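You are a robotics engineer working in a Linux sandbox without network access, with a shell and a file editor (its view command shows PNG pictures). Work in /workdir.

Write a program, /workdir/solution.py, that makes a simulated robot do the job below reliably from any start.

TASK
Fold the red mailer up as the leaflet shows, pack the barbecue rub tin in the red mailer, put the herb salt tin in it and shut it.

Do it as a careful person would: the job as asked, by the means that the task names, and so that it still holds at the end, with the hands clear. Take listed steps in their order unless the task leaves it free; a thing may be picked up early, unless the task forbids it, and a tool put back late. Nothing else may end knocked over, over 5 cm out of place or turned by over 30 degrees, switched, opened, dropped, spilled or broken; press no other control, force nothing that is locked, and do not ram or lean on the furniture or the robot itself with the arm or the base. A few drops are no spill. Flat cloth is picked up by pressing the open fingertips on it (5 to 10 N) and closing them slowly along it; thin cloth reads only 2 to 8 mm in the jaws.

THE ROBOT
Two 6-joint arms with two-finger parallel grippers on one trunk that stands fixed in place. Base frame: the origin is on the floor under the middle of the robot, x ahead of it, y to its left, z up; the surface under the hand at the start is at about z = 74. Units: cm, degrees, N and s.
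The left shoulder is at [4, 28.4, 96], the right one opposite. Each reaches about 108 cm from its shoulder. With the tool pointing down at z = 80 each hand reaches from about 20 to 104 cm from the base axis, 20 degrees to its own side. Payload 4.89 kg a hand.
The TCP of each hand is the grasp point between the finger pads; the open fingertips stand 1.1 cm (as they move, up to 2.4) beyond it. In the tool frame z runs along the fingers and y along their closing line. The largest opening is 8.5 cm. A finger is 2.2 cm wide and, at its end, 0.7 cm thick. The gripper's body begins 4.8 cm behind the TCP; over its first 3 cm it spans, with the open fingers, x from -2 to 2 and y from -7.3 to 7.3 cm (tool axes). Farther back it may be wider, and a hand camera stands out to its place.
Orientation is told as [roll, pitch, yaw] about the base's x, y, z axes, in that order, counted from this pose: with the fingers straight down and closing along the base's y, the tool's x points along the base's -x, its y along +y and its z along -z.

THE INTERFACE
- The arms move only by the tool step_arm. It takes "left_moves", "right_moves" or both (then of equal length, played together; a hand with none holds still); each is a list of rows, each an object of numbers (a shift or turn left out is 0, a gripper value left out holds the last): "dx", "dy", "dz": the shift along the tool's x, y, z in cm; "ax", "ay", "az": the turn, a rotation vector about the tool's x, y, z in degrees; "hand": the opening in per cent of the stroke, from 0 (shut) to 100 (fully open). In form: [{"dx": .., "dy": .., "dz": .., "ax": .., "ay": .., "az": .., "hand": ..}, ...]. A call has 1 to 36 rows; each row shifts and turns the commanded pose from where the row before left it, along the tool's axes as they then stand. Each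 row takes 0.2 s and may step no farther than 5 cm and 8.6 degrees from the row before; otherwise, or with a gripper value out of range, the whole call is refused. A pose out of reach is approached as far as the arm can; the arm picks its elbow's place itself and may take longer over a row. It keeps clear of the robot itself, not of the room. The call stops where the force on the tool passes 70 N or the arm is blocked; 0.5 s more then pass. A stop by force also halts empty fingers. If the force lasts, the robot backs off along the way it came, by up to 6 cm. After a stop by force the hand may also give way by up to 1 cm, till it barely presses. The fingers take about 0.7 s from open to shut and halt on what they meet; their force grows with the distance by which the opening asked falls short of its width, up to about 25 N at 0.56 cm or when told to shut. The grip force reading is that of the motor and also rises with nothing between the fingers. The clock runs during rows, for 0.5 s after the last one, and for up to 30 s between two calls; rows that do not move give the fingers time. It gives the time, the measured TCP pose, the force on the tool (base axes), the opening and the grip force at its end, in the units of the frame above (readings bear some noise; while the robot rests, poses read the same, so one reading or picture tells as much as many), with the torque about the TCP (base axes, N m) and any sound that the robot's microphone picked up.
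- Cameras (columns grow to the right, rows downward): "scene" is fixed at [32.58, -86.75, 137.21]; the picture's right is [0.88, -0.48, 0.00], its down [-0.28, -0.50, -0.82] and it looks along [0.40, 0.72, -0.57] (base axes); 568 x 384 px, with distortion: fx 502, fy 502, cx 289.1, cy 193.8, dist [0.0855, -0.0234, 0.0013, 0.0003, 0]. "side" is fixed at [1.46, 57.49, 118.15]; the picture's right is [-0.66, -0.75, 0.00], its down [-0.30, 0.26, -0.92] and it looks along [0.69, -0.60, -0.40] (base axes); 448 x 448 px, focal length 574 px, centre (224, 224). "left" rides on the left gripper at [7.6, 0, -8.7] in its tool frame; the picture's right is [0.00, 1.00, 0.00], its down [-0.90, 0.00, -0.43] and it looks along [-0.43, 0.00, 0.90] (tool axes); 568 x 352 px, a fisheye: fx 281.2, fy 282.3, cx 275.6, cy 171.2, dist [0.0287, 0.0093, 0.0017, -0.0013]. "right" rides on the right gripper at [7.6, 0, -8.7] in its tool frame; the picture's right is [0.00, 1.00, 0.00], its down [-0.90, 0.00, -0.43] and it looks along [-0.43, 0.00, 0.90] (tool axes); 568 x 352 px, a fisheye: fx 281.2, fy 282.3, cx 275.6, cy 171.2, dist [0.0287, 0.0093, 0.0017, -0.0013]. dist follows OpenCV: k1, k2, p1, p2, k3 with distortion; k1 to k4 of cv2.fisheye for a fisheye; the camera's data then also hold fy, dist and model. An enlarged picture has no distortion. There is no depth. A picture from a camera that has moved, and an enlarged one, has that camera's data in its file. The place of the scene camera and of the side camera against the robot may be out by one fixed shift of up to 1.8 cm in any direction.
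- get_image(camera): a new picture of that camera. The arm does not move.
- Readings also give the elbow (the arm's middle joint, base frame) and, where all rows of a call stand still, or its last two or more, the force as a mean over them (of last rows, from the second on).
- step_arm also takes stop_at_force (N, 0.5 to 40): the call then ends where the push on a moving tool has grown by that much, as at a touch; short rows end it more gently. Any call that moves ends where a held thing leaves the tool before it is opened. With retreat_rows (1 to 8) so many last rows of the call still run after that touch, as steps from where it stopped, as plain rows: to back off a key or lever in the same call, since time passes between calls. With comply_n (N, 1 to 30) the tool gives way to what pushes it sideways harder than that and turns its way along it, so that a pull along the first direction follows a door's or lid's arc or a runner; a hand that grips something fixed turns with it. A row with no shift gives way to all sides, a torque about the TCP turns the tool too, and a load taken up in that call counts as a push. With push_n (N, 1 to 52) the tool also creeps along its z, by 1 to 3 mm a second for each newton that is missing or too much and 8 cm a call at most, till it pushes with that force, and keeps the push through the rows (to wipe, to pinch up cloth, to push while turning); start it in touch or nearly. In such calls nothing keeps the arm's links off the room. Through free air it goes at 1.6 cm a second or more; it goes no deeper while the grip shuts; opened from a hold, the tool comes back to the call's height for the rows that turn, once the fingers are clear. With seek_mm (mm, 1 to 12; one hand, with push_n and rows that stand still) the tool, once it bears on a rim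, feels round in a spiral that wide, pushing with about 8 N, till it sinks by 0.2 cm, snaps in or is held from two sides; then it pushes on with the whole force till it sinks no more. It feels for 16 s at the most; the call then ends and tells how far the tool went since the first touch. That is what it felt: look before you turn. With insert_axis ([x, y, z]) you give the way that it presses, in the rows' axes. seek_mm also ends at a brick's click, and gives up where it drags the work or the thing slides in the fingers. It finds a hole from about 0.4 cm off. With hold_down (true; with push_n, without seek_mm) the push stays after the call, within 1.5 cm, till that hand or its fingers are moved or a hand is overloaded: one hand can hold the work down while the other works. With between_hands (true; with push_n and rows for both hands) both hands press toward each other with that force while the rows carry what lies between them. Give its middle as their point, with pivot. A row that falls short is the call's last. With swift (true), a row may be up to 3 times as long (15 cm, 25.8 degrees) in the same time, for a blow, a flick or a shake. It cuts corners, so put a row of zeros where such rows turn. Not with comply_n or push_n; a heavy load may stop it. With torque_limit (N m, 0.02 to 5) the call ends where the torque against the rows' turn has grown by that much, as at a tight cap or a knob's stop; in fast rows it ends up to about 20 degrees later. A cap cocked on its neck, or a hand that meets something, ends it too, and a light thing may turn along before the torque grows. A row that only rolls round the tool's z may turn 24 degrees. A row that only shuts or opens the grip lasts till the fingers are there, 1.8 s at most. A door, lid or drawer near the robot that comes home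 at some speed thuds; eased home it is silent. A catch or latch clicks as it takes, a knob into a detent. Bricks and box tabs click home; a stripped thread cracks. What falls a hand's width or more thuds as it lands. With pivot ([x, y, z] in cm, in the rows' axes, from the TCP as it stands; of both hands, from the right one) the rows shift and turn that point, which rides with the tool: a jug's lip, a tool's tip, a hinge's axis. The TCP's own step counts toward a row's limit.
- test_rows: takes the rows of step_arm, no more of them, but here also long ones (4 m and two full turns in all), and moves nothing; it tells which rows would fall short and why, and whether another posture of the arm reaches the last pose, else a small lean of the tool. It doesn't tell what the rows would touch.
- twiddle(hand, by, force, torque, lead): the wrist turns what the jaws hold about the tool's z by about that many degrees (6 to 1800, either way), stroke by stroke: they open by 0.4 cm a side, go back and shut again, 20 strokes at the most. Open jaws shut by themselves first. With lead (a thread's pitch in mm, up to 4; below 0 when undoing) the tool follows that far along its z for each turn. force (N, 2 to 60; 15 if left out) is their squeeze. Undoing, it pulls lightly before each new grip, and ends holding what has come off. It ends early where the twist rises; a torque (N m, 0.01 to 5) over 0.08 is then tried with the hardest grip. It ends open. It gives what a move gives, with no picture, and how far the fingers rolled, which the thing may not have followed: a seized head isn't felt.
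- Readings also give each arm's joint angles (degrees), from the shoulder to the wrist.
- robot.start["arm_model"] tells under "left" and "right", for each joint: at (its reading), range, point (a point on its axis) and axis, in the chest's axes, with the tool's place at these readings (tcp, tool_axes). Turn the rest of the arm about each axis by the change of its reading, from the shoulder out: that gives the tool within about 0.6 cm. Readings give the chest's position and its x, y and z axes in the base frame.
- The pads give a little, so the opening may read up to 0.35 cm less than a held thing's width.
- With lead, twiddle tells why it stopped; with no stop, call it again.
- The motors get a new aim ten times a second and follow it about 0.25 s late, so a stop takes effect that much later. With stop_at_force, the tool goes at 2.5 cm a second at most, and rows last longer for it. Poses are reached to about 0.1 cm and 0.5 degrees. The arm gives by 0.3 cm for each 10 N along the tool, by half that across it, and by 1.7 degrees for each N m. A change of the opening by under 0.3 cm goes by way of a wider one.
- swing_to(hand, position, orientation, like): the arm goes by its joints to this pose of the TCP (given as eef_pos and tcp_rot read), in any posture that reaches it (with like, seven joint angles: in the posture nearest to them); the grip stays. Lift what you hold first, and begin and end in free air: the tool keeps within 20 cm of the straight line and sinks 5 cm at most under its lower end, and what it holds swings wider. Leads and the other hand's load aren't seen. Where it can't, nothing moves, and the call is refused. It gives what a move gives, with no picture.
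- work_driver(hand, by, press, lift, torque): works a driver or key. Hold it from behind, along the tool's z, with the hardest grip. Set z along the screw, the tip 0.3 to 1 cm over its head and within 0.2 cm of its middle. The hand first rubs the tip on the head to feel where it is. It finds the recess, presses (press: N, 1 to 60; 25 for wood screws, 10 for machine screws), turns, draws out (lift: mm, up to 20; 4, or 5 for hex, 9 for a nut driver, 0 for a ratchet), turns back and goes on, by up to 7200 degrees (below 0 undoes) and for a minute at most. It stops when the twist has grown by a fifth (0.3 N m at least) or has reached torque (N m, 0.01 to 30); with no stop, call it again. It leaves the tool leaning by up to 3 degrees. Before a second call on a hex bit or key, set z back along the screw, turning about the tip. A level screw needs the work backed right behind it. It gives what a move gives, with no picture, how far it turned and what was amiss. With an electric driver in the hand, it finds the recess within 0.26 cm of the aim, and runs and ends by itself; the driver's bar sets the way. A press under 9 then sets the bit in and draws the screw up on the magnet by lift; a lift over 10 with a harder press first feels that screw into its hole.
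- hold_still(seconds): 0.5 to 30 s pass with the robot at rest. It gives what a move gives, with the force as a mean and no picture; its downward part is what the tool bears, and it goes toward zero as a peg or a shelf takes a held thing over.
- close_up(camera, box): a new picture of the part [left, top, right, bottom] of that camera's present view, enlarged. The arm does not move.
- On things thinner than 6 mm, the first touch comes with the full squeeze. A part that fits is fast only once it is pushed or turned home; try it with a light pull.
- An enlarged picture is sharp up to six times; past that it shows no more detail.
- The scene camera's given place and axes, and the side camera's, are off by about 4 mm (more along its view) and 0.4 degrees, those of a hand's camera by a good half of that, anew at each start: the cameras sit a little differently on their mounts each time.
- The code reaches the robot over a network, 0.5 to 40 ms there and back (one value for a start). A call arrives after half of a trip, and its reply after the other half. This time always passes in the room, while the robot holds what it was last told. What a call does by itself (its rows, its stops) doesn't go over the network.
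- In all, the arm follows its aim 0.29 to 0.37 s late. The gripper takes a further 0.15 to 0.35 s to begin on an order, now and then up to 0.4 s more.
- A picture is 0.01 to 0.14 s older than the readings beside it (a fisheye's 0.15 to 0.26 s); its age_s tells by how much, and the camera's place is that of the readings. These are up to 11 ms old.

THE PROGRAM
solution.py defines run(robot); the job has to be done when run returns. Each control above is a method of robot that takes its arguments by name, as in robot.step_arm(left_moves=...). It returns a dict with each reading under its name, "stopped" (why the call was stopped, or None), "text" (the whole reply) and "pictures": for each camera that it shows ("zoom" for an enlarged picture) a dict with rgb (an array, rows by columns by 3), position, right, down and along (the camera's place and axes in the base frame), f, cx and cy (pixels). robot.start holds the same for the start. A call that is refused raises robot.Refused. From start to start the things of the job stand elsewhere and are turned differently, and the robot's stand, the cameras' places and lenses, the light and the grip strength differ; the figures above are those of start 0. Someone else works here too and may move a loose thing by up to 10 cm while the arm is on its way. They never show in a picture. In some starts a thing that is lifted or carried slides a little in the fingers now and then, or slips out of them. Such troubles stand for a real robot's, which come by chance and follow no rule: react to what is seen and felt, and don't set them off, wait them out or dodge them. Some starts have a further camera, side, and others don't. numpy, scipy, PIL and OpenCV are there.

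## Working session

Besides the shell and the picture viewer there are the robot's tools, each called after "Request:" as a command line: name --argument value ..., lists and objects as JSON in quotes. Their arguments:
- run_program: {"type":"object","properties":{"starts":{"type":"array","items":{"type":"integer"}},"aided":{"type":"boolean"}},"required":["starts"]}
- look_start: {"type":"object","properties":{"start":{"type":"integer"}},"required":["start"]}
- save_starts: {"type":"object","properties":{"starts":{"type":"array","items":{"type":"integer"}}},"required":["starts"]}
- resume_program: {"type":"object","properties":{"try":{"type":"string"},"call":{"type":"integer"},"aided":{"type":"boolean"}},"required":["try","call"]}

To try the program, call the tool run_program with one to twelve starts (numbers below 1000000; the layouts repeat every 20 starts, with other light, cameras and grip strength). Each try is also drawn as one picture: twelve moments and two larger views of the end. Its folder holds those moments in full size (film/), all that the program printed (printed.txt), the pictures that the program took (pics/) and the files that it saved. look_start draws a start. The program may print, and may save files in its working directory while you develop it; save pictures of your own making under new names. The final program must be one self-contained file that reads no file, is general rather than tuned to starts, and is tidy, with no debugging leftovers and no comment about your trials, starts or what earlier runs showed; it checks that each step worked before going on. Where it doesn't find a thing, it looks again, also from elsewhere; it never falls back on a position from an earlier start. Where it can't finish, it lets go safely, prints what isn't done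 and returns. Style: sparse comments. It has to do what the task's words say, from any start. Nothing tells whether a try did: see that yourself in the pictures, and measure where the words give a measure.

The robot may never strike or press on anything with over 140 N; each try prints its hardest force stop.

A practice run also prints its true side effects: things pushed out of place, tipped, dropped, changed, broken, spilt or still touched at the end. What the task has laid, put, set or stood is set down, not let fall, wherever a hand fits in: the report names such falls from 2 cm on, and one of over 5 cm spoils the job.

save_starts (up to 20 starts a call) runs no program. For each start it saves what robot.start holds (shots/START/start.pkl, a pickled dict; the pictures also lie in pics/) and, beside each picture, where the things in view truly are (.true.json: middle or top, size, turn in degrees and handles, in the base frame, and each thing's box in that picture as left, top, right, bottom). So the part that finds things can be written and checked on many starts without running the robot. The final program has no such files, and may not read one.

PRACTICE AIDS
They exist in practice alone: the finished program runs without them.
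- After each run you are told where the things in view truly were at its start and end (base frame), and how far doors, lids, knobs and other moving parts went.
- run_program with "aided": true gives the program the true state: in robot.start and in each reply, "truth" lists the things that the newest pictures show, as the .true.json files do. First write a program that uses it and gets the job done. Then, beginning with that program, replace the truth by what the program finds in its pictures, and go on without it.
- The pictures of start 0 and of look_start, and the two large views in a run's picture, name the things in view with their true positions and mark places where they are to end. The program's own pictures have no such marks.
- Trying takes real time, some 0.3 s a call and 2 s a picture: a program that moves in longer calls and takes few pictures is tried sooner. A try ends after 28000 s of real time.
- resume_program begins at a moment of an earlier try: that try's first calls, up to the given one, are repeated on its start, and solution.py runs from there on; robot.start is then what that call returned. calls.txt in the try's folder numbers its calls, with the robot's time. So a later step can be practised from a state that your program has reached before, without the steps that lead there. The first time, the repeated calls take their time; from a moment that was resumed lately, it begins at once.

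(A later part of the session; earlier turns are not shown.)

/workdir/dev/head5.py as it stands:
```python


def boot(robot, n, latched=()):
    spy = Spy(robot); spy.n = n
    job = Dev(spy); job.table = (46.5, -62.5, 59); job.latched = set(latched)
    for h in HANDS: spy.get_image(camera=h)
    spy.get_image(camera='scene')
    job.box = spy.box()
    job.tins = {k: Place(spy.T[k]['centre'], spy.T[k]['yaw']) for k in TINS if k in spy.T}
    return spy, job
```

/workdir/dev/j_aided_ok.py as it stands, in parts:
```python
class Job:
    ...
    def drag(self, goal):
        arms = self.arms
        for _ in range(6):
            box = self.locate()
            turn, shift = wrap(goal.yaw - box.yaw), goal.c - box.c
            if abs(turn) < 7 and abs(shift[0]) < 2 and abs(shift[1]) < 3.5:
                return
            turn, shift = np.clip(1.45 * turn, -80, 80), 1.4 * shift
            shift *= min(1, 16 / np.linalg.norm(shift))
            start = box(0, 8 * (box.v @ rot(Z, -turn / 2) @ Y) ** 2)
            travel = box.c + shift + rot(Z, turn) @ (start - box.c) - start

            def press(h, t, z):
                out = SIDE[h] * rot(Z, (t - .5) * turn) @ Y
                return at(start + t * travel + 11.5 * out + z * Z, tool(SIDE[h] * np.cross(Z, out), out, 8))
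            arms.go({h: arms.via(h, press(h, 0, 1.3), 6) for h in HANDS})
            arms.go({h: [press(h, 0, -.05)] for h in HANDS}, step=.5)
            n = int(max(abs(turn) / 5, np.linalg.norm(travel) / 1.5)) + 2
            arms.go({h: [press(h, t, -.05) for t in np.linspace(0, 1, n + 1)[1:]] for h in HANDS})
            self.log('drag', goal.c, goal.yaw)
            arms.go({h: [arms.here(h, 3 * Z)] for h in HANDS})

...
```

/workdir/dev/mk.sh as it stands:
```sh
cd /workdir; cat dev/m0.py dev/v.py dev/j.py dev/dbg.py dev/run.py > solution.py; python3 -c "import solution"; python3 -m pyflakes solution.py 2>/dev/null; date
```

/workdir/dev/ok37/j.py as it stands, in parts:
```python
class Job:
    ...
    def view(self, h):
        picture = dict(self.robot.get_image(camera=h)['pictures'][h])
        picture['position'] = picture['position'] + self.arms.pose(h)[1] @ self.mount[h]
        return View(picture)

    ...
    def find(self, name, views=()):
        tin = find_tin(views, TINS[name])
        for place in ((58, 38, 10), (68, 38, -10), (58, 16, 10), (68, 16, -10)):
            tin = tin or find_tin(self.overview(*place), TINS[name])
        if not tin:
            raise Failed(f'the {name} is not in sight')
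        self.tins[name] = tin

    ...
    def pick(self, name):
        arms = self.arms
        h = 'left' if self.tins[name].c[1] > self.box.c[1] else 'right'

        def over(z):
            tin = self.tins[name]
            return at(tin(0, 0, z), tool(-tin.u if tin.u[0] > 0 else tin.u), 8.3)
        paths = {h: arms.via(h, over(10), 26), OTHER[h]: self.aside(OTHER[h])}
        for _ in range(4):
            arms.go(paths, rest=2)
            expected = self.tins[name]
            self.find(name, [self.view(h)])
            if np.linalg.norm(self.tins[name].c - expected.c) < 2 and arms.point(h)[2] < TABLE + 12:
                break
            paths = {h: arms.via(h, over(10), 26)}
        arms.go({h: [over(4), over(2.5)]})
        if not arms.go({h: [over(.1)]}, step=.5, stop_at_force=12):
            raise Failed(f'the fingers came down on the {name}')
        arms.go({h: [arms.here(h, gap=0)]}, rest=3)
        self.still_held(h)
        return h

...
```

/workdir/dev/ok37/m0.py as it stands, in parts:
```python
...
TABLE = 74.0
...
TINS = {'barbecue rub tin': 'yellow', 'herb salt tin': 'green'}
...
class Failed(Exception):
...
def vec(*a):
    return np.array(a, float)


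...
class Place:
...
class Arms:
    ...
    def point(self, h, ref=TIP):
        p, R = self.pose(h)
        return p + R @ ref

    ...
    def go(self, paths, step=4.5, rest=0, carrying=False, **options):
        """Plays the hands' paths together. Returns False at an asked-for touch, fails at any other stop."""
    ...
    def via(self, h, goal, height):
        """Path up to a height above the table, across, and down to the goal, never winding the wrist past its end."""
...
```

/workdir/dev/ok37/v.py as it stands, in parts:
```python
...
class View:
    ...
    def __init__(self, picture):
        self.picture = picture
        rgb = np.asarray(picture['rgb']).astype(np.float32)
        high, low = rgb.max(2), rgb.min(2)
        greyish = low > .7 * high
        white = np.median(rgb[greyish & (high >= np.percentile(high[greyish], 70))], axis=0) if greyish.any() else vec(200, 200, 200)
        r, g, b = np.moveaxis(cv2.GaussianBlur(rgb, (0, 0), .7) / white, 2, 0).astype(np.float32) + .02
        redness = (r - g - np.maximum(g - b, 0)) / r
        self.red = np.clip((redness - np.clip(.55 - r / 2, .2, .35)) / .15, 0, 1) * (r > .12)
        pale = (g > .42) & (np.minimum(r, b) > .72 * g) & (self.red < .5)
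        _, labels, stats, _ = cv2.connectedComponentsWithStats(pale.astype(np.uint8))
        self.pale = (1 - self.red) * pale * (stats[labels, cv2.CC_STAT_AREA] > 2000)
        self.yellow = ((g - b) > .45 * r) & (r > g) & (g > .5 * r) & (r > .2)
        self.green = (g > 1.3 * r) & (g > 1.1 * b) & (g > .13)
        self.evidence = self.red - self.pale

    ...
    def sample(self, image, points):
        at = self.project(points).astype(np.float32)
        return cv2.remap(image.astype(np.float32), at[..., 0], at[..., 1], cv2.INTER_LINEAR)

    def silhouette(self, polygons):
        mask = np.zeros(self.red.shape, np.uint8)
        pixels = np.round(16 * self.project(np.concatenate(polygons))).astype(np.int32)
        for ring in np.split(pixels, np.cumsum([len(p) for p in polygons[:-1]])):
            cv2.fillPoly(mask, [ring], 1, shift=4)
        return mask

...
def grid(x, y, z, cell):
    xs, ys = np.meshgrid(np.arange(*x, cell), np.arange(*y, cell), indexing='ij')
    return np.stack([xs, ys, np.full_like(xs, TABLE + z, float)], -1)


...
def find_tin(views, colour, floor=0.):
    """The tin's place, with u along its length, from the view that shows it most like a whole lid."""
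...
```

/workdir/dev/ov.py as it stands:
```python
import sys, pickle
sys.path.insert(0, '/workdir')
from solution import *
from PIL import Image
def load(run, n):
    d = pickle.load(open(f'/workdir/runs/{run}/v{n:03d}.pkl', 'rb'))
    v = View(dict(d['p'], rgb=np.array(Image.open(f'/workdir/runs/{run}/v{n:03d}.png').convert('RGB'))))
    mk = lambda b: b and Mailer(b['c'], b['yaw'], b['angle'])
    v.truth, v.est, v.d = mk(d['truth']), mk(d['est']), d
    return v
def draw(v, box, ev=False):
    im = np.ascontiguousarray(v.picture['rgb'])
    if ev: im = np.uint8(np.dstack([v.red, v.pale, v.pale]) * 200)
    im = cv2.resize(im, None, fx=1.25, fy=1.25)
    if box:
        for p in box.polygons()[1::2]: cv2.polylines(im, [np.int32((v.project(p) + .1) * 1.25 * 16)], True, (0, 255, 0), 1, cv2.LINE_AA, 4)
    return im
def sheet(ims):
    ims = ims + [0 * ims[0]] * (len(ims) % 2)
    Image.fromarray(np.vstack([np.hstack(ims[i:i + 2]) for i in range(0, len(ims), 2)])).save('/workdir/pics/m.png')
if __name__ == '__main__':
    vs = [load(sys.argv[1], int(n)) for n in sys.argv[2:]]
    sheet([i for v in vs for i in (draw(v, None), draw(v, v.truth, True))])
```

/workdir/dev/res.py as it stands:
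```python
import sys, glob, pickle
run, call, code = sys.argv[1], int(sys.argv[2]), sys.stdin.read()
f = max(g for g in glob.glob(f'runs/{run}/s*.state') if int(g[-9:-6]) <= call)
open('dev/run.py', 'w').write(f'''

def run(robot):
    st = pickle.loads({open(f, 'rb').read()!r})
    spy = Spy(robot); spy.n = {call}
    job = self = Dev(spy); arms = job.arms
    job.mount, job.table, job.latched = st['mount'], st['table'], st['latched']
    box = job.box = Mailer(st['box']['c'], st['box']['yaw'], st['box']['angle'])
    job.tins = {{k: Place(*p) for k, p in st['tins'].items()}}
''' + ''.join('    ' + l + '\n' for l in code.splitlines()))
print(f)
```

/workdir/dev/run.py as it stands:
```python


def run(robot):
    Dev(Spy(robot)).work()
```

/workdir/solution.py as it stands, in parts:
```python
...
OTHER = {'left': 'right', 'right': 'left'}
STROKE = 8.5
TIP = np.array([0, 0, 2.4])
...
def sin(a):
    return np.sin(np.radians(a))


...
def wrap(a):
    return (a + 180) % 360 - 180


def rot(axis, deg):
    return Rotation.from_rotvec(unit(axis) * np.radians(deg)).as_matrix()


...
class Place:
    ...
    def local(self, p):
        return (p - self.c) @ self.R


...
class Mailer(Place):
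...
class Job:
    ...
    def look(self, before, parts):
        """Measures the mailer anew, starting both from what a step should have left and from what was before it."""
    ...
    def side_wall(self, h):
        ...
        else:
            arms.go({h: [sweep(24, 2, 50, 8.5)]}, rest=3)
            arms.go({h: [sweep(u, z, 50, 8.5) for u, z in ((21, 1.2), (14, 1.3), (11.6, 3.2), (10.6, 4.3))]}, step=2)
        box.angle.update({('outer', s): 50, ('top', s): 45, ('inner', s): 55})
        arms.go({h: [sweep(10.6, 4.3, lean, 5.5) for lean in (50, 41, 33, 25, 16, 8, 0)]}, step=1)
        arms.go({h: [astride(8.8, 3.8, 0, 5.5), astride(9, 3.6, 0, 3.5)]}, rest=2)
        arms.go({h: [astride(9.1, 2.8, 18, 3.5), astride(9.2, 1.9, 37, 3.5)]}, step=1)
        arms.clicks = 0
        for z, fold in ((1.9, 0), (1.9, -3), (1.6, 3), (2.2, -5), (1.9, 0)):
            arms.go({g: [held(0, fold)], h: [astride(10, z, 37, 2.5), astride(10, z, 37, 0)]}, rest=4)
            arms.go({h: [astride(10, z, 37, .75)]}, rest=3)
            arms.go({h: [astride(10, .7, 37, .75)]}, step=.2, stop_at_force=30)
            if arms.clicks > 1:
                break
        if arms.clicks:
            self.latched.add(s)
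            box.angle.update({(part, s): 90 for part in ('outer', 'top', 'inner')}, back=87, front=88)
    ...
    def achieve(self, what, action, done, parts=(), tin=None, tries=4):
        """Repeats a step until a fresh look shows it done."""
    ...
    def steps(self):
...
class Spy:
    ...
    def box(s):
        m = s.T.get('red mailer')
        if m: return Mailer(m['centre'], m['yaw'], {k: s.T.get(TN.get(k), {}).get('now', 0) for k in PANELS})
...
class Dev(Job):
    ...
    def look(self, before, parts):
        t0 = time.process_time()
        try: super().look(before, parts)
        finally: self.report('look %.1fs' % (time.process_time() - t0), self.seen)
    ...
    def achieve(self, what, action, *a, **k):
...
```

View /workdir/pics/m.png

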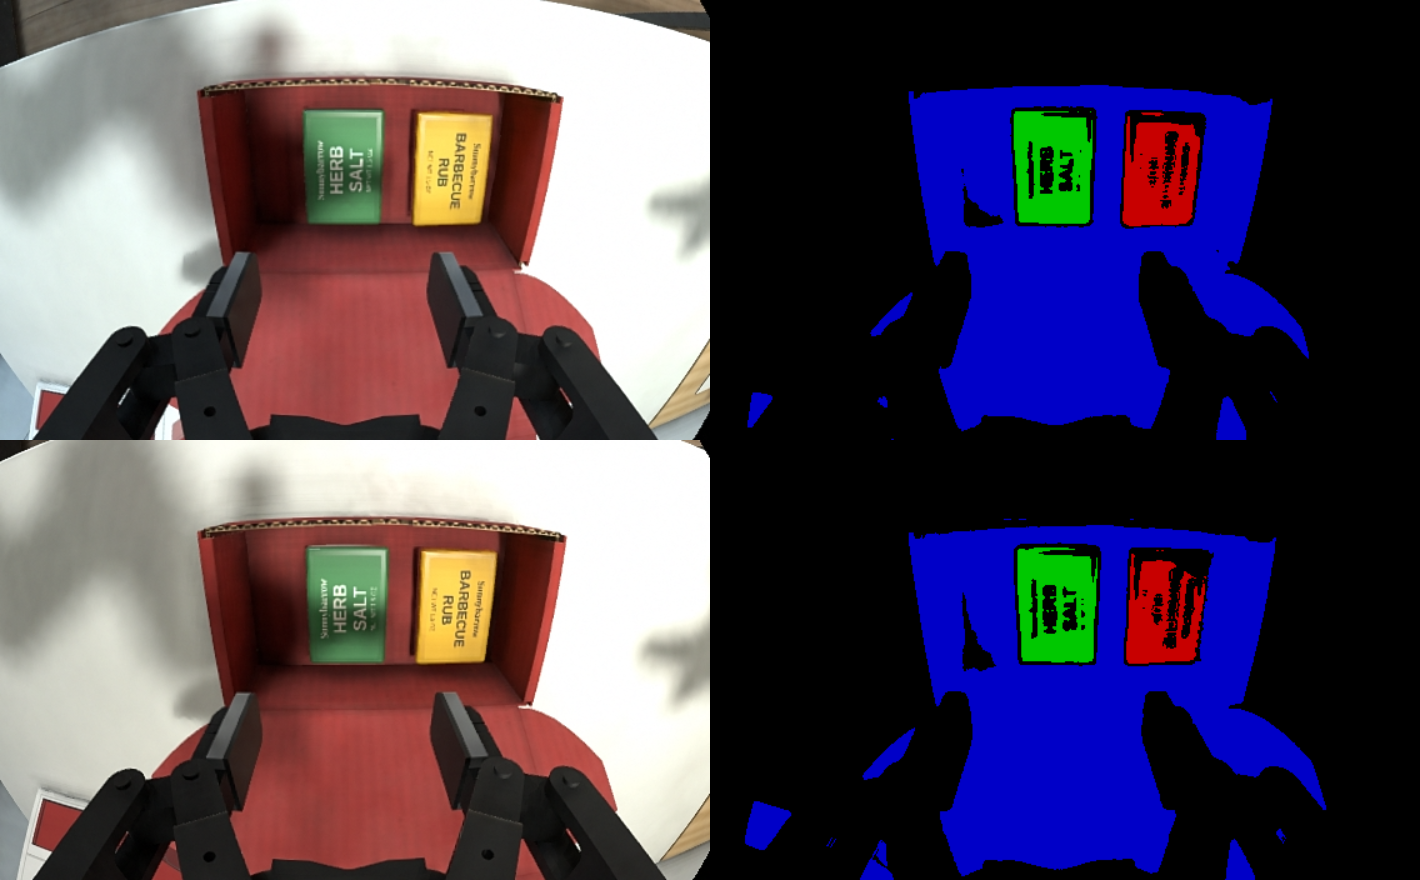

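```bash
cd /workdir; ls runs/033_start4/pics | wc -l; ls runs/033_start4/pics | grep -E '^22[3-9]' ; cat > /tmp/h.py <<'EOF'
import sys; sys.path.insert(0,'/workdir/dev')
from ov import *
import glob
def chan(v):
    rgb=np.asarray(v.picture['rgb']).astype(np.float32); high,low=rgb.max(2),rgb.min(2); gr=low>.7*high
    white=np.median(rgb[gr&(high>=np.percentile(high[gr],70))],axis=0)
    return np.moveaxis(cv2.GaussianBlur(rgb,(0,0),.7)/white,2,0)+.02
for run in sorted(glob.glob('runs/03[37]_*')):
    out={'barbecue rub tin':[], 'herb salt tin':[]}; W=[]
    for f in sorted(glob.glob(run+'/v*.pkl')):
        d=pickle.load(open(f,'rb'))
        if d['by'] not in('pick','see_tin') and int(f[-7:-4])>8: continue
        v=load(run[5:],int(f[-7:-4])); r,g,b=chan(v)
        for k in out:
            t=d['T'].get(k)
            if not t or np.linalg.norm(vec(*t['centre'])-v.picture['position'])>32: continue
            P=Place(t['centre'],t['yaw']); m=v.silhouette([np.array([P(a,c,t['centre'][2]-74+.95) for a,c in((3.7,2.2),(-3.7,2.2),(-3.7,-2.2),(3.7,-2.2))])])>0
            m&=np.maximum(r,g)>.2
            if m.sum()>300: out[k].append([*np.percentile(((g-b)/r)[m],(25,50)),*np.percentile((g/r)[m],(10,90))] if k[0]=='b' else [*np.percentile((g/r)[m],(30,60)),*np.percentile((g/b)[m],(30,60))])
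        if int(f[-7:-4])<9:
            pts=grid((50,90),(62,85),0,.5); rr,gg,bb=(v.sample(c,pts) for c in(r,g,b)); m=(rr>.3)&(gg>.55*rr)&(bb<.85*gg)
            if m.sum()>200: W.append(np.percentile(((gg-bb)/rr)[m],(50,95)))
    print(run[5:],'Y',np.min(out['barbecue rub tin'],0)[:3],np.max(out['barbecue rub tin'],0)[3].round(2),'G',np.min(out['herb salt tin'],0) if out['herb salt tin'] else '','wood',np.max(W,0) if W else '')
EOF
python3 /tmp/h.py
```

```text
162
033_start10 Y [0.47 0.49 0.75] 0.8 G  wood [0.21 0.39]
033_start17 Y [0.48 0.49 0.75] 0.79 G [1.55 1.73 1.37 1.46] wood [0.21 0.24]
033_start2 Y [0.48 0.5  0.75] 0.8 G [1.56 1.68 1.41 1.48] wood [0.22 0.37]
033_start3 Y [0.41 0.44 0.57] 0.81 G [1.38 1.54 1.34 1.41] wood [0.24 0.34]
033_start4 Y [0.38 0.41 0.69] 0.86 G [1.32 1.48 1.26 1.36] wood [0.21 0.25]
033_start7 Y [0.5  0.51 0.75] 0.78 G [1.5  1.66 1.36 1.49] wood [0.22 0.24]
037_start0 Y [0.42 0.44 0.69] 0.9 G [1.46 1.59 1.4  1.49] wood [0.22 0.25]
037_start1 Y [0.42 0.43 0.73] 0.88 G [1.35 1.51 1.37 1.48] wood [0.23 0.35]
037_start11 Y [0.43 0.44 0.62] 0.82 G [1.38 1.54 1.37 1.45] wood [0.22 0.25]
037_start14 Y [0.43 0.45 0.67] 0.86 G [1.42 1.54 1.36 1.43] wood [0.21 0.24]
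037_start6 Y [0.42 0.44 0.75] 0.88 G [1.37 1.51 1.39 1.47] wood [0.21 0.37]
037_start8 Y [0.42 0.44 0.7 ] 0.88 G [1.3  1.45 1.35 1.47] wood [0.22 0.25]/tmp/h.py:22: RuntimeWarning: invalid value encountered in divide
  if m.sum()>200: W.append(np.percentile(((gg-bb)/rr)[m],(50,95)))
```

```bash
cd /workdir; python3 - <<'EOF'
import pickle,glob
from solution import *
for run,st,row,true,old in (('037_start14','s021',9,((57.5,10.5),-171),0),('033_start10','s021',8,((56.3,-4.2),-137),1),('033_start10','s033',8,((55.1,.2),-150),1)):
    s=pickle.load(open(f'runs/{run}/{st}.state','rb')); box=Mailer(s['box']['c'],s['box']['yaw']); E=s['table'][0]
    goal=Place((E+13.5,6),180); r=11.5 if old else 12
    turn, shift = np.clip((1.45 if old else 2.1) * wrap(goal.yaw - box.yaw), -80, 80), (1.4 if old else 1.7) * (goal.c - box.c)
    shift *= 16 / max(16, np.linalg.norm(shift))
    start = box(0, (8 if old else 8.5) * (box.v @ rot(Z, -turn / 2) @ Y) ** 2); end = box.c + shift + rot(Z, turn) @ (start - box.c)
    end[0] = max(end[0], E + 3 + r * abs(sin(turn / 2)))
    n = int(max(abs(turn) / 5, np.linalg.norm(end - start) / 1.5)) + 2
    P=lambda t: start + t * (end - start) + r*rot(Z, (t - .5) * turn) @ Y
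    print(run,E,n,box.local(P(0)),[Place(*true).local(P((row-k)/n)) for k in (3,2,1)],P((row-2)/n))
EOF
```

```text
037_start14 41.0 14 [ 0.26 -3.5   0.  ] [array([ 1.29, -2.71,  0.  ]), array([ 1.56, -1.73,  0.  ]), array([ 1.85, -0.7 ,  0.  ])] [55.68 11.96 74.  ]
033_start10 41.0 18 [-3.54 -3.7   0.  ] [array([-4.82, -3.94,  0.  ]), array([-5.58, -4.52,  0.  ]), array([-6.3 , -5.04,  0.  ])] [57.3   2.91 74.  ]
033_start10 41.0 14 [-2.38 -3.59  0.  ] [array([-3.52, -4.45,  0.  ]), array([-4.22, -5.28,  0.  ]), array([-4.88, -6.05,  0.  ])] [56.11  6.88 74.  ]
```

```bash
cd /workdir; python3 - <<'EOF'
def rep(a,b):
    global s
    assert s.count(a)==1,(s.count(a),a)
    s=s.replace(a,b)
s=open('dev/v.py').read()
rep("((g - b) > .45 * r) & (r > g) & (g > .5 * r)","(g - b > .32 * r) & (r > g) & (g > .5 * r)")
rep("(g > 1.3 * r) & (g > 1.1 * b)","(g > 1.2 * r) & (g > 1.1 * b)")
open('dev/v.py','w').write(s)
s=open('dev/j.py').read()
rep('''        for _ in range(4):
            arms.go(paths, rest=2)
            expected = self.tins[name]
            self.find(name, [self.view(h)])
            if np.linalg.norm(self.tins[name].c - expected.c) < 2 and arms.point(h)[2] < TABLE + 12:
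                break
            paths = {h: arms.via(h, over(10), 26)}
        arms.go({h: [over(4), over(2.5)]})
''','''        for _ in range(6):
            arms.go(paths, rest=2)
            expected = self.tins[name]
            self.find(name, [self.view(h)])
            height = arms.point(h)[2] - TABLE
            if height > 12 or np.linalg.norm(self.tins[name].c - expected.c) > 2:
                paths = {h: arms.via(h, over(10), 10 if height < 12 else 26)}
            elif height > 6:
                paths = {h: [over(3.5)]}
            else:
                break
        else:
            raise Failed(f'the {name} does not stay in its place')
        arms.go({h: [over(2.5)]})
''')
open('dev/j.py','w').write(s)
EOF
cat > /tmp/t.py <<'EOF'
import sys; sys.path.insert(0,'/workdir/dev')
from ov import *
import glob
E=[];miss=[]
for run in sorted(glob.glob('runs/03[37]_*')):
    for f in sorted(glob.glob(run+'/v*.pkl')):
        d=pickle.load(open(f,'rb')); n=int(f[-7:-4])
        if d['by'] not in('pick','see_tin') and n>8: continue
        v=load(run[5:],n)
        for k,c in TINS.items():
            t=d['T'].get(k); p=find_tin([v],c)
            near=t and np.linalg.norm(vec(*t['centre'][:2])-v.picture['position'][:2])<14
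            if p and t:
                e=np.linalg.norm(p.c[:2]-t['centre'][:2])
                if e>1.5: miss.append((run[5:],n,c,'off',round(e,1)))
                elif near and n>8: E.append([e,abs(wrap(2*(p.yaw-t['yaw'])))/2])
            elif near and n>8: miss.append((run[5:],n,c,d['by']))
print(len(E),np.percentile(E,(50,90,100),axis=0),miss)
EOF
python3 /tmp/t.py; sh dev/mk.sh; python3 /tmp/t.py; grep -n -E '^## ' -B1 runs/037_start6/log.txt | grep -A1 -E 'look' | grep -E 'side wall|shut|tuck|wing' -B1 | cut -c1-60
```

```text
84 [[0.14 0.  ]
 [0.48 1.  ]
 [0.92 2.49]] [('033_start2', 2, 'green', 'off', np.float64(1.7)), ('033_start2', 4, 'green', 'off', np.float64(1.6)), ('033_start4', 252, 'yellow', 'see_tin'), ('033_start7', 2, 'yellow', 'off', np.float64(1.8)), ('033_start7', 4, 'yellow', 'off', np.float64(1.6)), ('037_start1', 7, 'green', 'off', np.float64(1.6)), ('037_start1', 215, 'green', 'off', np.float64(2.0)), ('037_start1', 230, 'yellow', 'see_tin'), ('037_start14', 194, 'green', 'off', np.float64(2.3))]
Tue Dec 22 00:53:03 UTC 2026
86 [[0.13 0.  ]
 [0.34 1.  ]
 [0.45 2.6 ]] [('033_start2', 2, 'green', 'off', np.float64(1.7)), ('033_start2', 4, 'green', 'off', np.float64(1.7)), ('033_start2', 8, 'yellow', 'off', np.float64(2.7)), ('033_start3', 23, 'yellow', 'off', np.float64(2.8)), ('033_start7', 2, 'yellow', 'off', np.float64(1.8)), ('033_start7', 4, 'yellow', 'off', np.float64(1.5)), ('037_start0', 2, 'green', 'off', np.float64(2.0)), ('037_start0', 4, 'green', 'off', np.float64(2.0)), ('037_start1', 7, 'green', 'off', np.float64(1.7)), ('037_start1', 215, 'green', 'off', np.float64(2.1)), ('037_start14', 8, 'yellow', 'off', np.float64(2.7)), ('037_start14', 194, 'green', 'off', np.float64(2.3)), ('037_start8', 2, 'green', 'off', np.float64(2.2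)), ('037_start8', 4, 'green', 'off', np.float64(2.0))]
158-# 161 look 1.2s mis 0.006 [61.56 -0.56] -90.6 err [-0.04
159:## lock the left side wall
--
182-# 184 look 1.9s mis 0.010 [62.62 -0.25] -96.0 err [-0.08
183:## lock the right side wall
--
240-# 241 look 1.0s mis 0.009 [62.69 -0.19] -96.2 err [ 0.09
241:## fold the left wing
--
257-# 258 look 1.6s mis 0.008 [63.06 -0.19] -96.6 err [ 0.46
258:## fold the right wing
--
274-# 275 look 1.4s mis 0.007 [63.38 -0.31] -96.4 err [ 0.38
275:## fold the tuck
--
286-# 287 look 1.6s mis 0.007 [64.56 -0.56] -96.8 err [ 0.36
287:## shut the lid
```

```bash
cd /workdir; python3 dev/res.py 037_start6 161 <<'EOF'
for what, *step in job.steps():
    if 'side wall' in what: job.achieve(what, *step)
EOF
sh dev/mk.sh; sed -i 's/for z, fold in ((1.9, 0)/for z, fold in () if SKIP.pop() else ((1.9, 0)/; s/^STROKE = 8.5/STROKE = 8.5; SKIP = [0,0,0,0,0,0,1,0,1]/' solution.py; grep -c SKIP solution.py
```

```text
runs/037_start6/s161.state
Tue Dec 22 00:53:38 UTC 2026
2
```

Request:
resume_program --try "037_start6" --call 161 --aided true

```text
start 6: the program crashed; ended at 563 s after 132 calls; force stops 0; side effects: none; picture: runs/038_start6/film.png
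truly, at the start (base frame, cm): red mailer middle [76.0, -17.8, 74.1], turned 38.0 degrees; barbecue rub tin middle [67.6, 15.7, 74.9], turned 169.0 degrees; red mailer inside top [75.8, -17.5, 74.3], turned 38.0 degrees; herb salt tin middle [60.1, -42.5, 74.9], turned -59.0 degrees; red mailer left inner wall middle [59.9, -30.3, 74.1], turned to 0.0 degrees (shut 90.0, open 0.0); red mailer left wall top middle [62.6, -28.2, 74.1], turned to 0.0 degrees (shut 90.0, open 0.0); red mailer left front ear middle [71.4, -32.3, 74.1], turned to -0.0 degrees (shut 90.0, open 0.0); red mailer left outer wall middle [65.3, -26.0, 74.1], turned to -0.0 degrees (shut 90.0, open 0.0); red mailer tuck flap middle [60.3, 2.6, 74.1], turned to -0.0 degrees (shut 90.0, open 0.0); red mailer left back ear middle [60.8, -18.6, 74.1], turned to 0.0 degrees (shut 90.0, open 0.0); red mailer right lid wing middle [74.5, 3.1, 74.1], turned to 0.0 degrees (shut 90.0, open 0.0); red mailer lid middle [65.4, -4.0, 74.1], turned to -0.0 degrees (shut 90.0, open 0.0); red mailer front wall middle [81.4, -24.8, 74.1], turned to 0.0 degrees (shut 90.0, open 0.0); red mailer right back ear middle [80.6, -3.3, 74.1], turned to 0.0 degrees (shut 90.0, open 0.0); red mailer left lid wing middle [56.2, -11.0, 74.1], turned to 0.0 degrees (shut 90.0, open 0.0); red mailer back wall middle [70.7, -10.8, 74.1], turned to -0.0 degrees (shut 90.0, open 0.0)
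truly, at the end (base frame, cm): red mailer middle [64.3, -4.6, 74.2], turned 3.0 degrees; barbecue rub tin middle [67.5, 44.1, 74.9], turned 180.0 degrees; red mailer inside top [64.3, -4.2, 74.3], turned 3.0 degrees; herb salt tin middle [61.7, -44.1, 74.9], turned 0.0 degrees; red mailer tuck flap middle [63.5, 8.5, 92.6], turned to 1.4 degrees (shut 90.0, open 0.0); red mailer lid middle [63.8, 4.8, 85.2], turned to -16.3 degrees (shut 90.0, open 0.0); red mailer right lid wing middle [75.3, 5.5, 85.3], turned to 1.0 degrees (shut 90.0, open 0.0); red mailer left lid wing middle [52.3, 4.1, 85.3], turned to 0.8 degrees (shut 90.0, open 0.0); red mailer back wall middle [64.0, 1.7, 77.3], turned to 79.0 degrees (shut 90.0, open 0.0); red mailer front wall middle [64.9, -13.3, 74.2], turned to 0.7 degrees (shut 90.0, open 0.0); red mailer left front ear middle [52.4, -14.0, 74.2], turned to 0.2 degrees (shut 90.0, open 0.0); red mailer right back ear middle [76.4, 2.4, 77.1], turned to -0.6 degrees (shut 90.0, open 0.0); red mailer left back ear middle [51.5, 0.9, 77.1], turned to -0.6 degrees (shut 90.0, open 0.0); red mailer right front ear middle [77.3, -12.5, 74.2], turned to 0.1 degrees (shut 90.0, open 0.0); red mailer left outer wall middle [50.9, -5.4, 74.1], turned to -0.1 degrees (shut 90.0, open 0.0); red mailer right outer wall middle [77.8, -3.8, 74.2], turned to 0.0 degrees (shut 90.0, open 0.0)
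truly, parts that move: red mailer left inner wall turns from 90 (shut) to 0 (open) degrees: 0 at the start, 0 to 0 on the way, -0 at the end; red mailer left wall top turns from 90 (shut) to 0 (open) degrees: 0 at the start, 0 to 0 on the way, -0 at the end; red mailer left front ear turns from 90 (shut) to 0 (open) degrees: -0 at the start, -0 to 0.2 on the way, 0.2 at the end; red mailer left outer wall turns from 90 (shut) to 0 (open) degrees: -0 at the start, -0.1 to 0.2 on the way, -0.1 at the end; red mailer tuck flap turns from 90 (shut) to 0 (open) degrees: -0 at the start, -19 to 51.7 on the way, 1.4 at the end; red mailer left back ear turns from 90 (shut) to 0 (open) degrees: 0 at the start, -13.4 to 0.4 on the way, -0.6 at the end; red mailer right lid wing turns from 90 (shut) to 0 (open) degrees: 0 at the start, 0 to 1.1 on the way, 1 at the end; red mailer lid turns from 90 (shut) to 0 (open) degrees: -0 at the start, -39.7 to 6.3 on the way, -16.3 at the end
Traceback (most recent call last):
  File "solution.py", line 1078, in run
    if 'side wall' in what: job.achieve(what, *step)
                            ~~~~~~~~~~~^^^^^^^^^^^^^
  File "solution.py", line 1067, in achieve
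    super().achieve(what, act, *a, **k)
    ~~~~~~~~~~~~~~~^^^^^^^^^^^^^^^^^^^^
  File "solution.py", line 947, in achieve
    raise Failed(f'could not {what}{trouble}')
<run_path>.Failed: could not lock the left side wall (could not turn the mailer to the robot (no card between the fingers))
```

```bash
cd /workdir; cat dev/head5.py > dev/run.py; cat >> dev/run.py <<'EOF'


def run(robot):
    spy, job = boot(robot, 113)
    job.box.angle['front'] = 88
    job.look(job.box, ())
    for what, *step in job.steps():
        if 'side wall' in what: job.achieve(what, *step)
EOF
sh dev/mk.sh; sed -i 's/for z, fold in ((1.9, 0)/for z, fold in () if SKIP.pop() else ((1.9, 0)/; s/^STROKE = 8.5/STROKE = 8.5; SKIP = [0,0,0,0,0,0,1,0,1]/' solution.py; grep -c SKIP solution.py
```

```text
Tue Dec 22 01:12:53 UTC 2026
2
```

Request:
resume_program --try "028_start5" --call 113 --aided true

```text
start 5: the program ran to its end; ended at 410 s after 89 calls; force stops 0; side effects: none; picture: runs/039_start5/film.png
truly, at the start (base frame, cm): red mailer middle [71.4, 11.7, 74.1], turned 177.0 degrees; barbecue rub tin middle [66.3, 34.4, 74.9], turned -145.0 degrees; red mailer inside top [71.4, 11.3, 74.3], turned 177.0 degrees; herb salt tin middle [78.6, -31.4, 74.9], turned -69.0 degrees; red mailer tuck flap middle [70.0, -14.0, 74.1], turned to -0.0 degrees (shut 90.0, open 0.0); red mailer right front ear middle [59.4, 21.0, 74.1], turned to -0.0 degrees (shut 90.0, open 0.0); red mailer right lid wing middle [58.9, -5.1, 74.1], turned to 0.0 degrees (shut 90.0, open 0.0); red mailer lid middle [70.4, -5.7, 74.1], turned to -0.0 degrees (shut 90.0, open 0.0); red mailer front wall middle [71.9, 20.5, 74.1], turned to 0.0 degrees (shut 90.0, open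 0.0); red mailer right outer wall middle [57.9, 12.5, 74.1], turned to -0.0 degrees (shut 90.0, open 0.0); red mailer right wall top middle [54.4, 12.6, 74.1], turned to 0.0 degrees (shut 90.0, open 0.0); red mailer right inner wall middle [51.0, 12.8, 74.1], turned to 0.0 degrees (shut 90.0, open 0.0); red mailer left lid wing middle [81.9, -6.4, 74.1], turned to 0.0 degrees (shut 90.0, open 0.0); red mailer back wall middle [70.9, 2.9, 74.1], turned to -0.0 degrees (shut 90.0, open 0.0); red mailer right back ear middle [58.4, 3.7, 74.1], turned to 0.0 degrees (shut 90.0, open 0.0); red mailer left front ear middle [84.4, 19.7, 74.1], turned to -0.0 degrees (shut 90.0, open 0.0)
truly, at the end (base frame, cm): red mailer middle [57.7, 0.1, 74.1], turned -94.0 degrees; barbecue rub tin middle [66.3, 34.4, 74.9], turned -145.0 degrees; red mailer inside top [58.1, 0.1, 74.3], turned -94.0 degrees; herb salt tin middle [78.6, -31.4, 74.9], turned -69.0 degrees; red mailer right lid wing middle [65.9, -12.0, 85.2], turned to 0.5 degrees (shut 90.0, open 0.0); red mailer left lid wing middle [67.3, 11.0, 85.2], turned to 0.4 degrees (shut 90.0, open 0.0); red mailer tuck flap middle [70.6, -0.7, 92.4], turned to 2.2 degrees (shut 90.0, open 0.0); red mailer left wall top middle [58.4, 10.1, 80.5], turned to 85.6 degrees (shut 90.0, open 0.0); red mailer right wall top middle [57.1, -9.9, 80.5], turned to 86.4 degrees (shut 90.0, open 0.0); red mailer lid middle [66.6, -0.5, 85.2], turned to -25.4 degrees (shut 90.0, open 0.0); red mailer right back ear middle [60.5, -10.1, 77.4], turned to 89.5 degrees (shut 90.0, open 0.0); red mailer left outer wall middle [58.4, 10.4, 77.3], turned to 89.5 degrees (shut 90.0, open 0.0); red mailer left back ear middle [61.7, 9.9, 77.4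], turned to 89.5 degrees (shut 90.0, open 0.0); red mailer left inner wall middle [58.3, 9.7, 77.4], turned to 93.7 degrees (shut 90.0, open 0.0); red mailer right outer wall middle [57.1, -10.2, 77.3], turned to 89.5 degrees (shut 90.0, open 0.0); red mailer right inner wall middle [57.1, -9.5, 77.4], turned to 92.9 degrees (shut 90.0, open 0.0)
truly, parts that move: red mailer tuck flap turns from 90 (shut) to 0 (open) degrees: -0 at the start, -0 to 2.3 on the way, 2.2 at the end; red mailer right front ear turns from 90 (shut) to 0 (open) degrees: -0 at the start, -0 to 91.6 on the way, 89.5 at the end; red mailer right lid wing turns from 90 (shut) to 0 (open) degrees: 0 at the start, 0 to 0.5 on the way, 0.5 at the end; red mailer lid turns from 90 (shut) to 0 (open) degrees: -0 at the start, -27.2 to -0 on the way, -25.4 at the end; red mailer front wall turns from 90 (shut) to 0 (open) degrees: 0 at the start, 0 to 89.5 on the way, 88.7 at the end; red mailer right outer wall turns from 90 (shut) to 0 (open) degrees: -0 at the start, -0 to 90.4 on the way, 89.5 at the end; red mailer right wall top turns from 90 (shut) to 0 (open) degrees: 0 at the start, 0 to 98.3 on the way, 86.4 at the end; red mailer right inner wall turns from 90 (shut) to 0 (open) degrees: 0 at the start, 0 to 109.6 on the way, 92.9 at the end
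```

```bash
cd /workdir; grep -v -E 'moved|withdraw|views_from|pinch:|clamp:7[0-9]*<' runs/039_start5/log.txt | cut -c1-200
```

```text
# 119 look 1.1s mis 0.012 [57.65 -0.01] -91.3 err [-0.25  0.19] -1.3 f=90(0) b=78(80) l=-27(-27) t=4(2) Lfe=90(90) Lbe=90(90) Rfe=90(90) Rbe=90(90)
## lock the left side wall
 120 266s approach:494<clamp:721  f=88.1 l0.00 r3.48
 125 271s side_wall:737<act:1064 (58.0, -0.2, -91.0) Ro=4.7 l0.00 r0.28
 126 273s side_wall:738<act:1064  Lo=7.8 Lt=5.3 Li=4.7 l0.00 r0.28
 127 274s side_wall:739<act:1064 (58.0, 0.0, -91.0) Lo=15.5 Lt=8.1 Li=7.3 Ro=0.8 l0.00 r0.33
 128 277s side_wall:740<act:1064 (57.9, -0.2, -91.0) Lo=90.4 Lt=29.3 Li=11.7 l0.00[0 4 0] r0.33[ 1 -3  0]
 129 278s side_wall:741<act:1064 (57.8, -0.1, -90.0) Lt=20.5 Li=6.2 l5.50 r0.33
 130 281s side_wall:746<act:1064 (57.8, -0.2, -90.0) Lt=99.4 Li=15.2 l5.50[-1  0  3] r0.28
 131 283s side_wall:747<act:1064 (57.9, 0.0, -91.0) Li=37.0 l3.58 r0.30[0 3 2]
 132 285s side_wall:748<act:1064 (58.0, 0.0, -92.0) Li=58.2 Rbe=89.6 l3.55[0 0 3] r0.30
 133 287s side_wall:759<act:1064 (58.1, 0.0, -92.0) Lt=95.2 Li=64.9 l3.03 r0.27
  ! 133 stopped in row 3 (left hand): the held thing left the tool; the commanded pose is now the measured one
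 134 288s side_wall:759<act:1064   l3.03 r0.27
 135 290s side_wall:760<act:1064 (58.0, 0.0, -91.0) Lo=51.1 Lt=56.8 Li=34.0 l3.02 r0.27
# 140 look 2.2s mis 0.014 [57.71  0.11] -92.1 err [-0.29  0.11] -0.1 f=90(88) b=81(80) l=-30(-27) t=5(2) Lfe=90(89) Lbe=90(89) Lo=51(51) Lt=52(57) Li=45(34) Rfe=90(90) Rbe=90(90)
## lock the left side wall
 141 301s approach:494<clamp:721   l0.00 r3.46
 146 307s side_wall:743<act:1064   l8.50 r0.26
 147 309s side_wall:744<act:1064 (57.9, 0.0, -91.0) Lo=84.9 l8.52 r0.33
 148 312s side_wall:746<act:1064  Lo=88.4 Lt=75.3 Li=43.4 l5.55 r0.31
 149 314s side_wall:747<act:1064 (58.0, 0.1, -92.0) Lt=82.2 Li=58.6 l3.41 r0.31
 150 316s side_wall:748<act:1064  Lt=95.5 Li=60.7 l3.56 r0.31
 151 318s side_wall:751<act:1064 (58.1, 0.1, -92.0) Lo=90.0 Lt=69.7 Li=110.4 l0.89[ 1 -1  6] r0.31
 152 320s side_wall:752<act:1064  Lt=75.3 Li=104.9 l0.97[0 0 4] r0.31
 153 321s side_wall:753<act:1064 (58.1, 0.1, -93.0) Lt=85.5 Li=94.9 l0.97[-2  3 18] r0.31
  * 153 heard: click, click
 154 324s side_wall:759<act:1064 (58.1, 0.1, -92.0) Li=93.8 l3.00 r0.31
 155 325s side_wall:760<act:1064   l3.00 r0.31
# 160 look 1.7s mis 0.013 [57.84  0.36] -93.2 err [-0.26  0.26] -1.2 f=90(88) b=88(85) l=-33(-27) t=8(2) Lfe=90(90) Lbe=90(90) Lo=92(90) Lt=90(86) Li=90(94) Rfe=90(90) Rbe=90(90)
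## lock the right side wall
 161 338s approach:494<clamp:721   l3.48 r0.02
 166 343s side_wall:737<act:1064 (57.8, 0.2, -93.0)  l0.28 r0.02
 167 345s side_wall:738<act:1064 (57.7, 0.4, -93.0) Ro=5.1 Rt=8.9 Ri=8.5 l0.33[-1  5 -1] r0.02[ 0 -5  1]
 168 346s side_wall:739<act:1064 (57.8, 0.0, -93.0) Ro=16.6 l0.33 r0.02
 169 349s side_wall:740<act:1064 (57.9, 0.2, -92.0) Rbe=90.7 Ro=90.4 Rt=34.3 Ri=12.0 l0.33[0 3 2] r0.02[ 0 -3  1]
 170 351s side_wall:741<act:1064 (57.8, 0.1, -93.0) Rt=22.9 Ri=5.6 l0.33[0 2 3] r5.53
 171 354s side_wall:746<act:1064  Rt=97.0 Ri=17.2 l0.33[0 0 4] r5.53
 172 355s side_wall:747<act:1064 (57.8, 0.0, -93.0) Rbe=89.6 Ri=36.5 l0.27[ 0 -1  4] r3.56
 173 357s side_wall:748<act:1064  Rt=98.3 Ri=55.7 l0.32 r3.56[ 1 -3  5]
 174 360s side_wall:759<act:1064 (57.8, 0.1, -93.0) Rfe=91.6 Rbe=91.2 Rt=96.7 Ri=61.8 l0.27[-2  4  4] r3.08[-1 -5  3]
 175 361s side_wall:760<act:1064 (57.7, 0.1, -93.0) Rfe=89.2 Ro=75.2 Rt=88.8 Ri=17.5 l0.27[1 4 1] r3.16[-3 -2 38]
  ! 175 stopped in row 3 (right hand): the held thing left the tool; the commanded pose is now the measured one
 176 362s side_wall:760<act:1064 (57.9, 0.1, -93.0) Rbe=87.0 Ro=50.3 Rt=60.1 Ri=33.2 l0.27 r2.96
  ! 176 stopped in row 2 (right hand): the held thing left the tool; the commanded pose is now the measured one
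 177 363s side_wall:760<act:1064 (57.8, 0.1, -93.0) Rt=56.1 Ri=31.6 l0.27 r2.96
# 182 look 2.2s mis 0.011 [57.84  0.3 ] -93.6 err [0.04 0.2 ] -0.6 f=89(88) b=88(86) l=-30(-26) t=11(2) Lfe=90(90) Lbe=90(90) Lo=92(90) Lt=90(86) Li=90(94) Rfe=90(89) Rbe=90(87) Ro=49(51) Rt=78(56) Ri
## lock the right side wall
 183 377s approach:494<clamp:721   l3.48 r0.00
 188 383s side_wall:743<act:1064   l0.24 r8.51
 189 385s side_wall:744<act:1064 (57.8, 0.2, -93.0) Rbe=89.2 Ro=87.9 l0.33 r8.51
 190 388s side_wall:746<act:1064 (57.7, 0.1, -93.0) Ro=90.3 Rt=76.0 Ri=40.1 l0.33 r5.58
 191 390s side_wall:747<act:1064 (57.7, 0.1, -94.0) Ro=89.1 Rt=83.9 Ri=52.9 l0.27 r3.57
 192 392s side_wall:748<act:1064  Rbe=91.3 Rt=95.8 Ri=58.8 l0.27 r3.52
 193 394s side_wall:751<act:1064 (57.8, 0.2, -93.0) Rbe=89.7 Ro=90.2 Rt=70.4 Ri=109.6 l0.27[-1  4  0] r0.94[ 0 -4  8]
 194 396s side_wall:752<act:1064 (57.7, 0.2, -93.0) Rt=79.8 Ri=100.5 l0.29 r0.94[-2 -4  5]
  * 194 heard: click, click
 195 398s side_wall:753<act:1064  Rt=86.3 Ri=94.1 l0.29 r0.94[-3 -5 21]
 196 401s side_wall:759<act:1064 (57.8, 0.1, -93.0) Ri=92.9 l0.25 r2.97
 197 402s side_wall:760<act:1064 (57.7, 0.1, -94.0)  l0.25 r2.97
# 202 look 1.9s mis 0.012 [57.71  0.3 ] -93.6 err [0.01 0.2 ] 0.4 f=89(89) b=87(86) l=-27(-25) t=2(2) Lfe=90(90) Lbe=90(90) Lo=92(90) Lt=90(86) Li=90(94) Rfe=90(90) Rbe=90(90) Ro=91(90) Rt=94(86) Ri=9
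```

```bash
cd /workdir; ls; ls dev runs; wc -l dev/*.py
```

```text
dev
log.txt
pics
runs
shots
solution.py
start0
dev:
cam.py
dbg.py
e1.py
e2.py
e3.py
e4.py
e5.py
e6.py
e7.py
e8.py
evalv.py
full.py
head5.py
j.py
j_aided_ok.py
kin.py
lg.sh
lib0.py
m0.py
mk.sh
mock.py
mont.py
o1.py
o2.py
ok37
ov.py
res.py
run.py
sum.sh
t1.py
t2.py
t3.py
v.py

runs:
002_start12
003_start12
004_start16
005_start16
006_start16
007_start16
008_start16
009_start16
010_start16
011_start16
012_start16
013_start13
014_start13
015_start12
015_start5
015_start9
016_start5
017_start9
018_start16
019_start12
020_start12
021_start12
021_start18
022_start12
022_start18
022_start5
023_start5
024_start5
025_start5
026_start5
027_start5
028_start12
028_start5
029_start5
030_start5
031_start5
032_start5
033_start10
033_start17
033_start2
033_start3
033_start4
033_start7
034_start7
035_start5
036_start17
036_start2
037_start0
037_start1
037_start11
037_start14
037_start6
037_start8
038_start6
039_start5
    28 dev/cam.py
    87 dev/dbg.py
    24 dev/e1.py
    41 dev/e2.py
    24 dev/e3.py
    40 dev/e4.py
    23 dev/e5.py
   122 dev/e6.py
   129 dev/e7.py
   142 dev/e8.py
    29 dev/evalv.py
     4 dev/full.py
    10 dev/head5.py
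   566 dev/j.py
   371 dev/j_aided_ok.py
    27 dev/kin.py
    68 dev/lib0.py
   191 dev/m0.py
    64 dev/mock.py
    14 dev/mont.py
    10 dev/o1.py
    11 dev/o2.py
    23 dev/ov.py
    14 dev/res.py
    18 dev/run.py
    18 dev/t1.py
    22 dev/t2.py
    25 dev/t3.py
   223 dev/v.py
  2368 total
```

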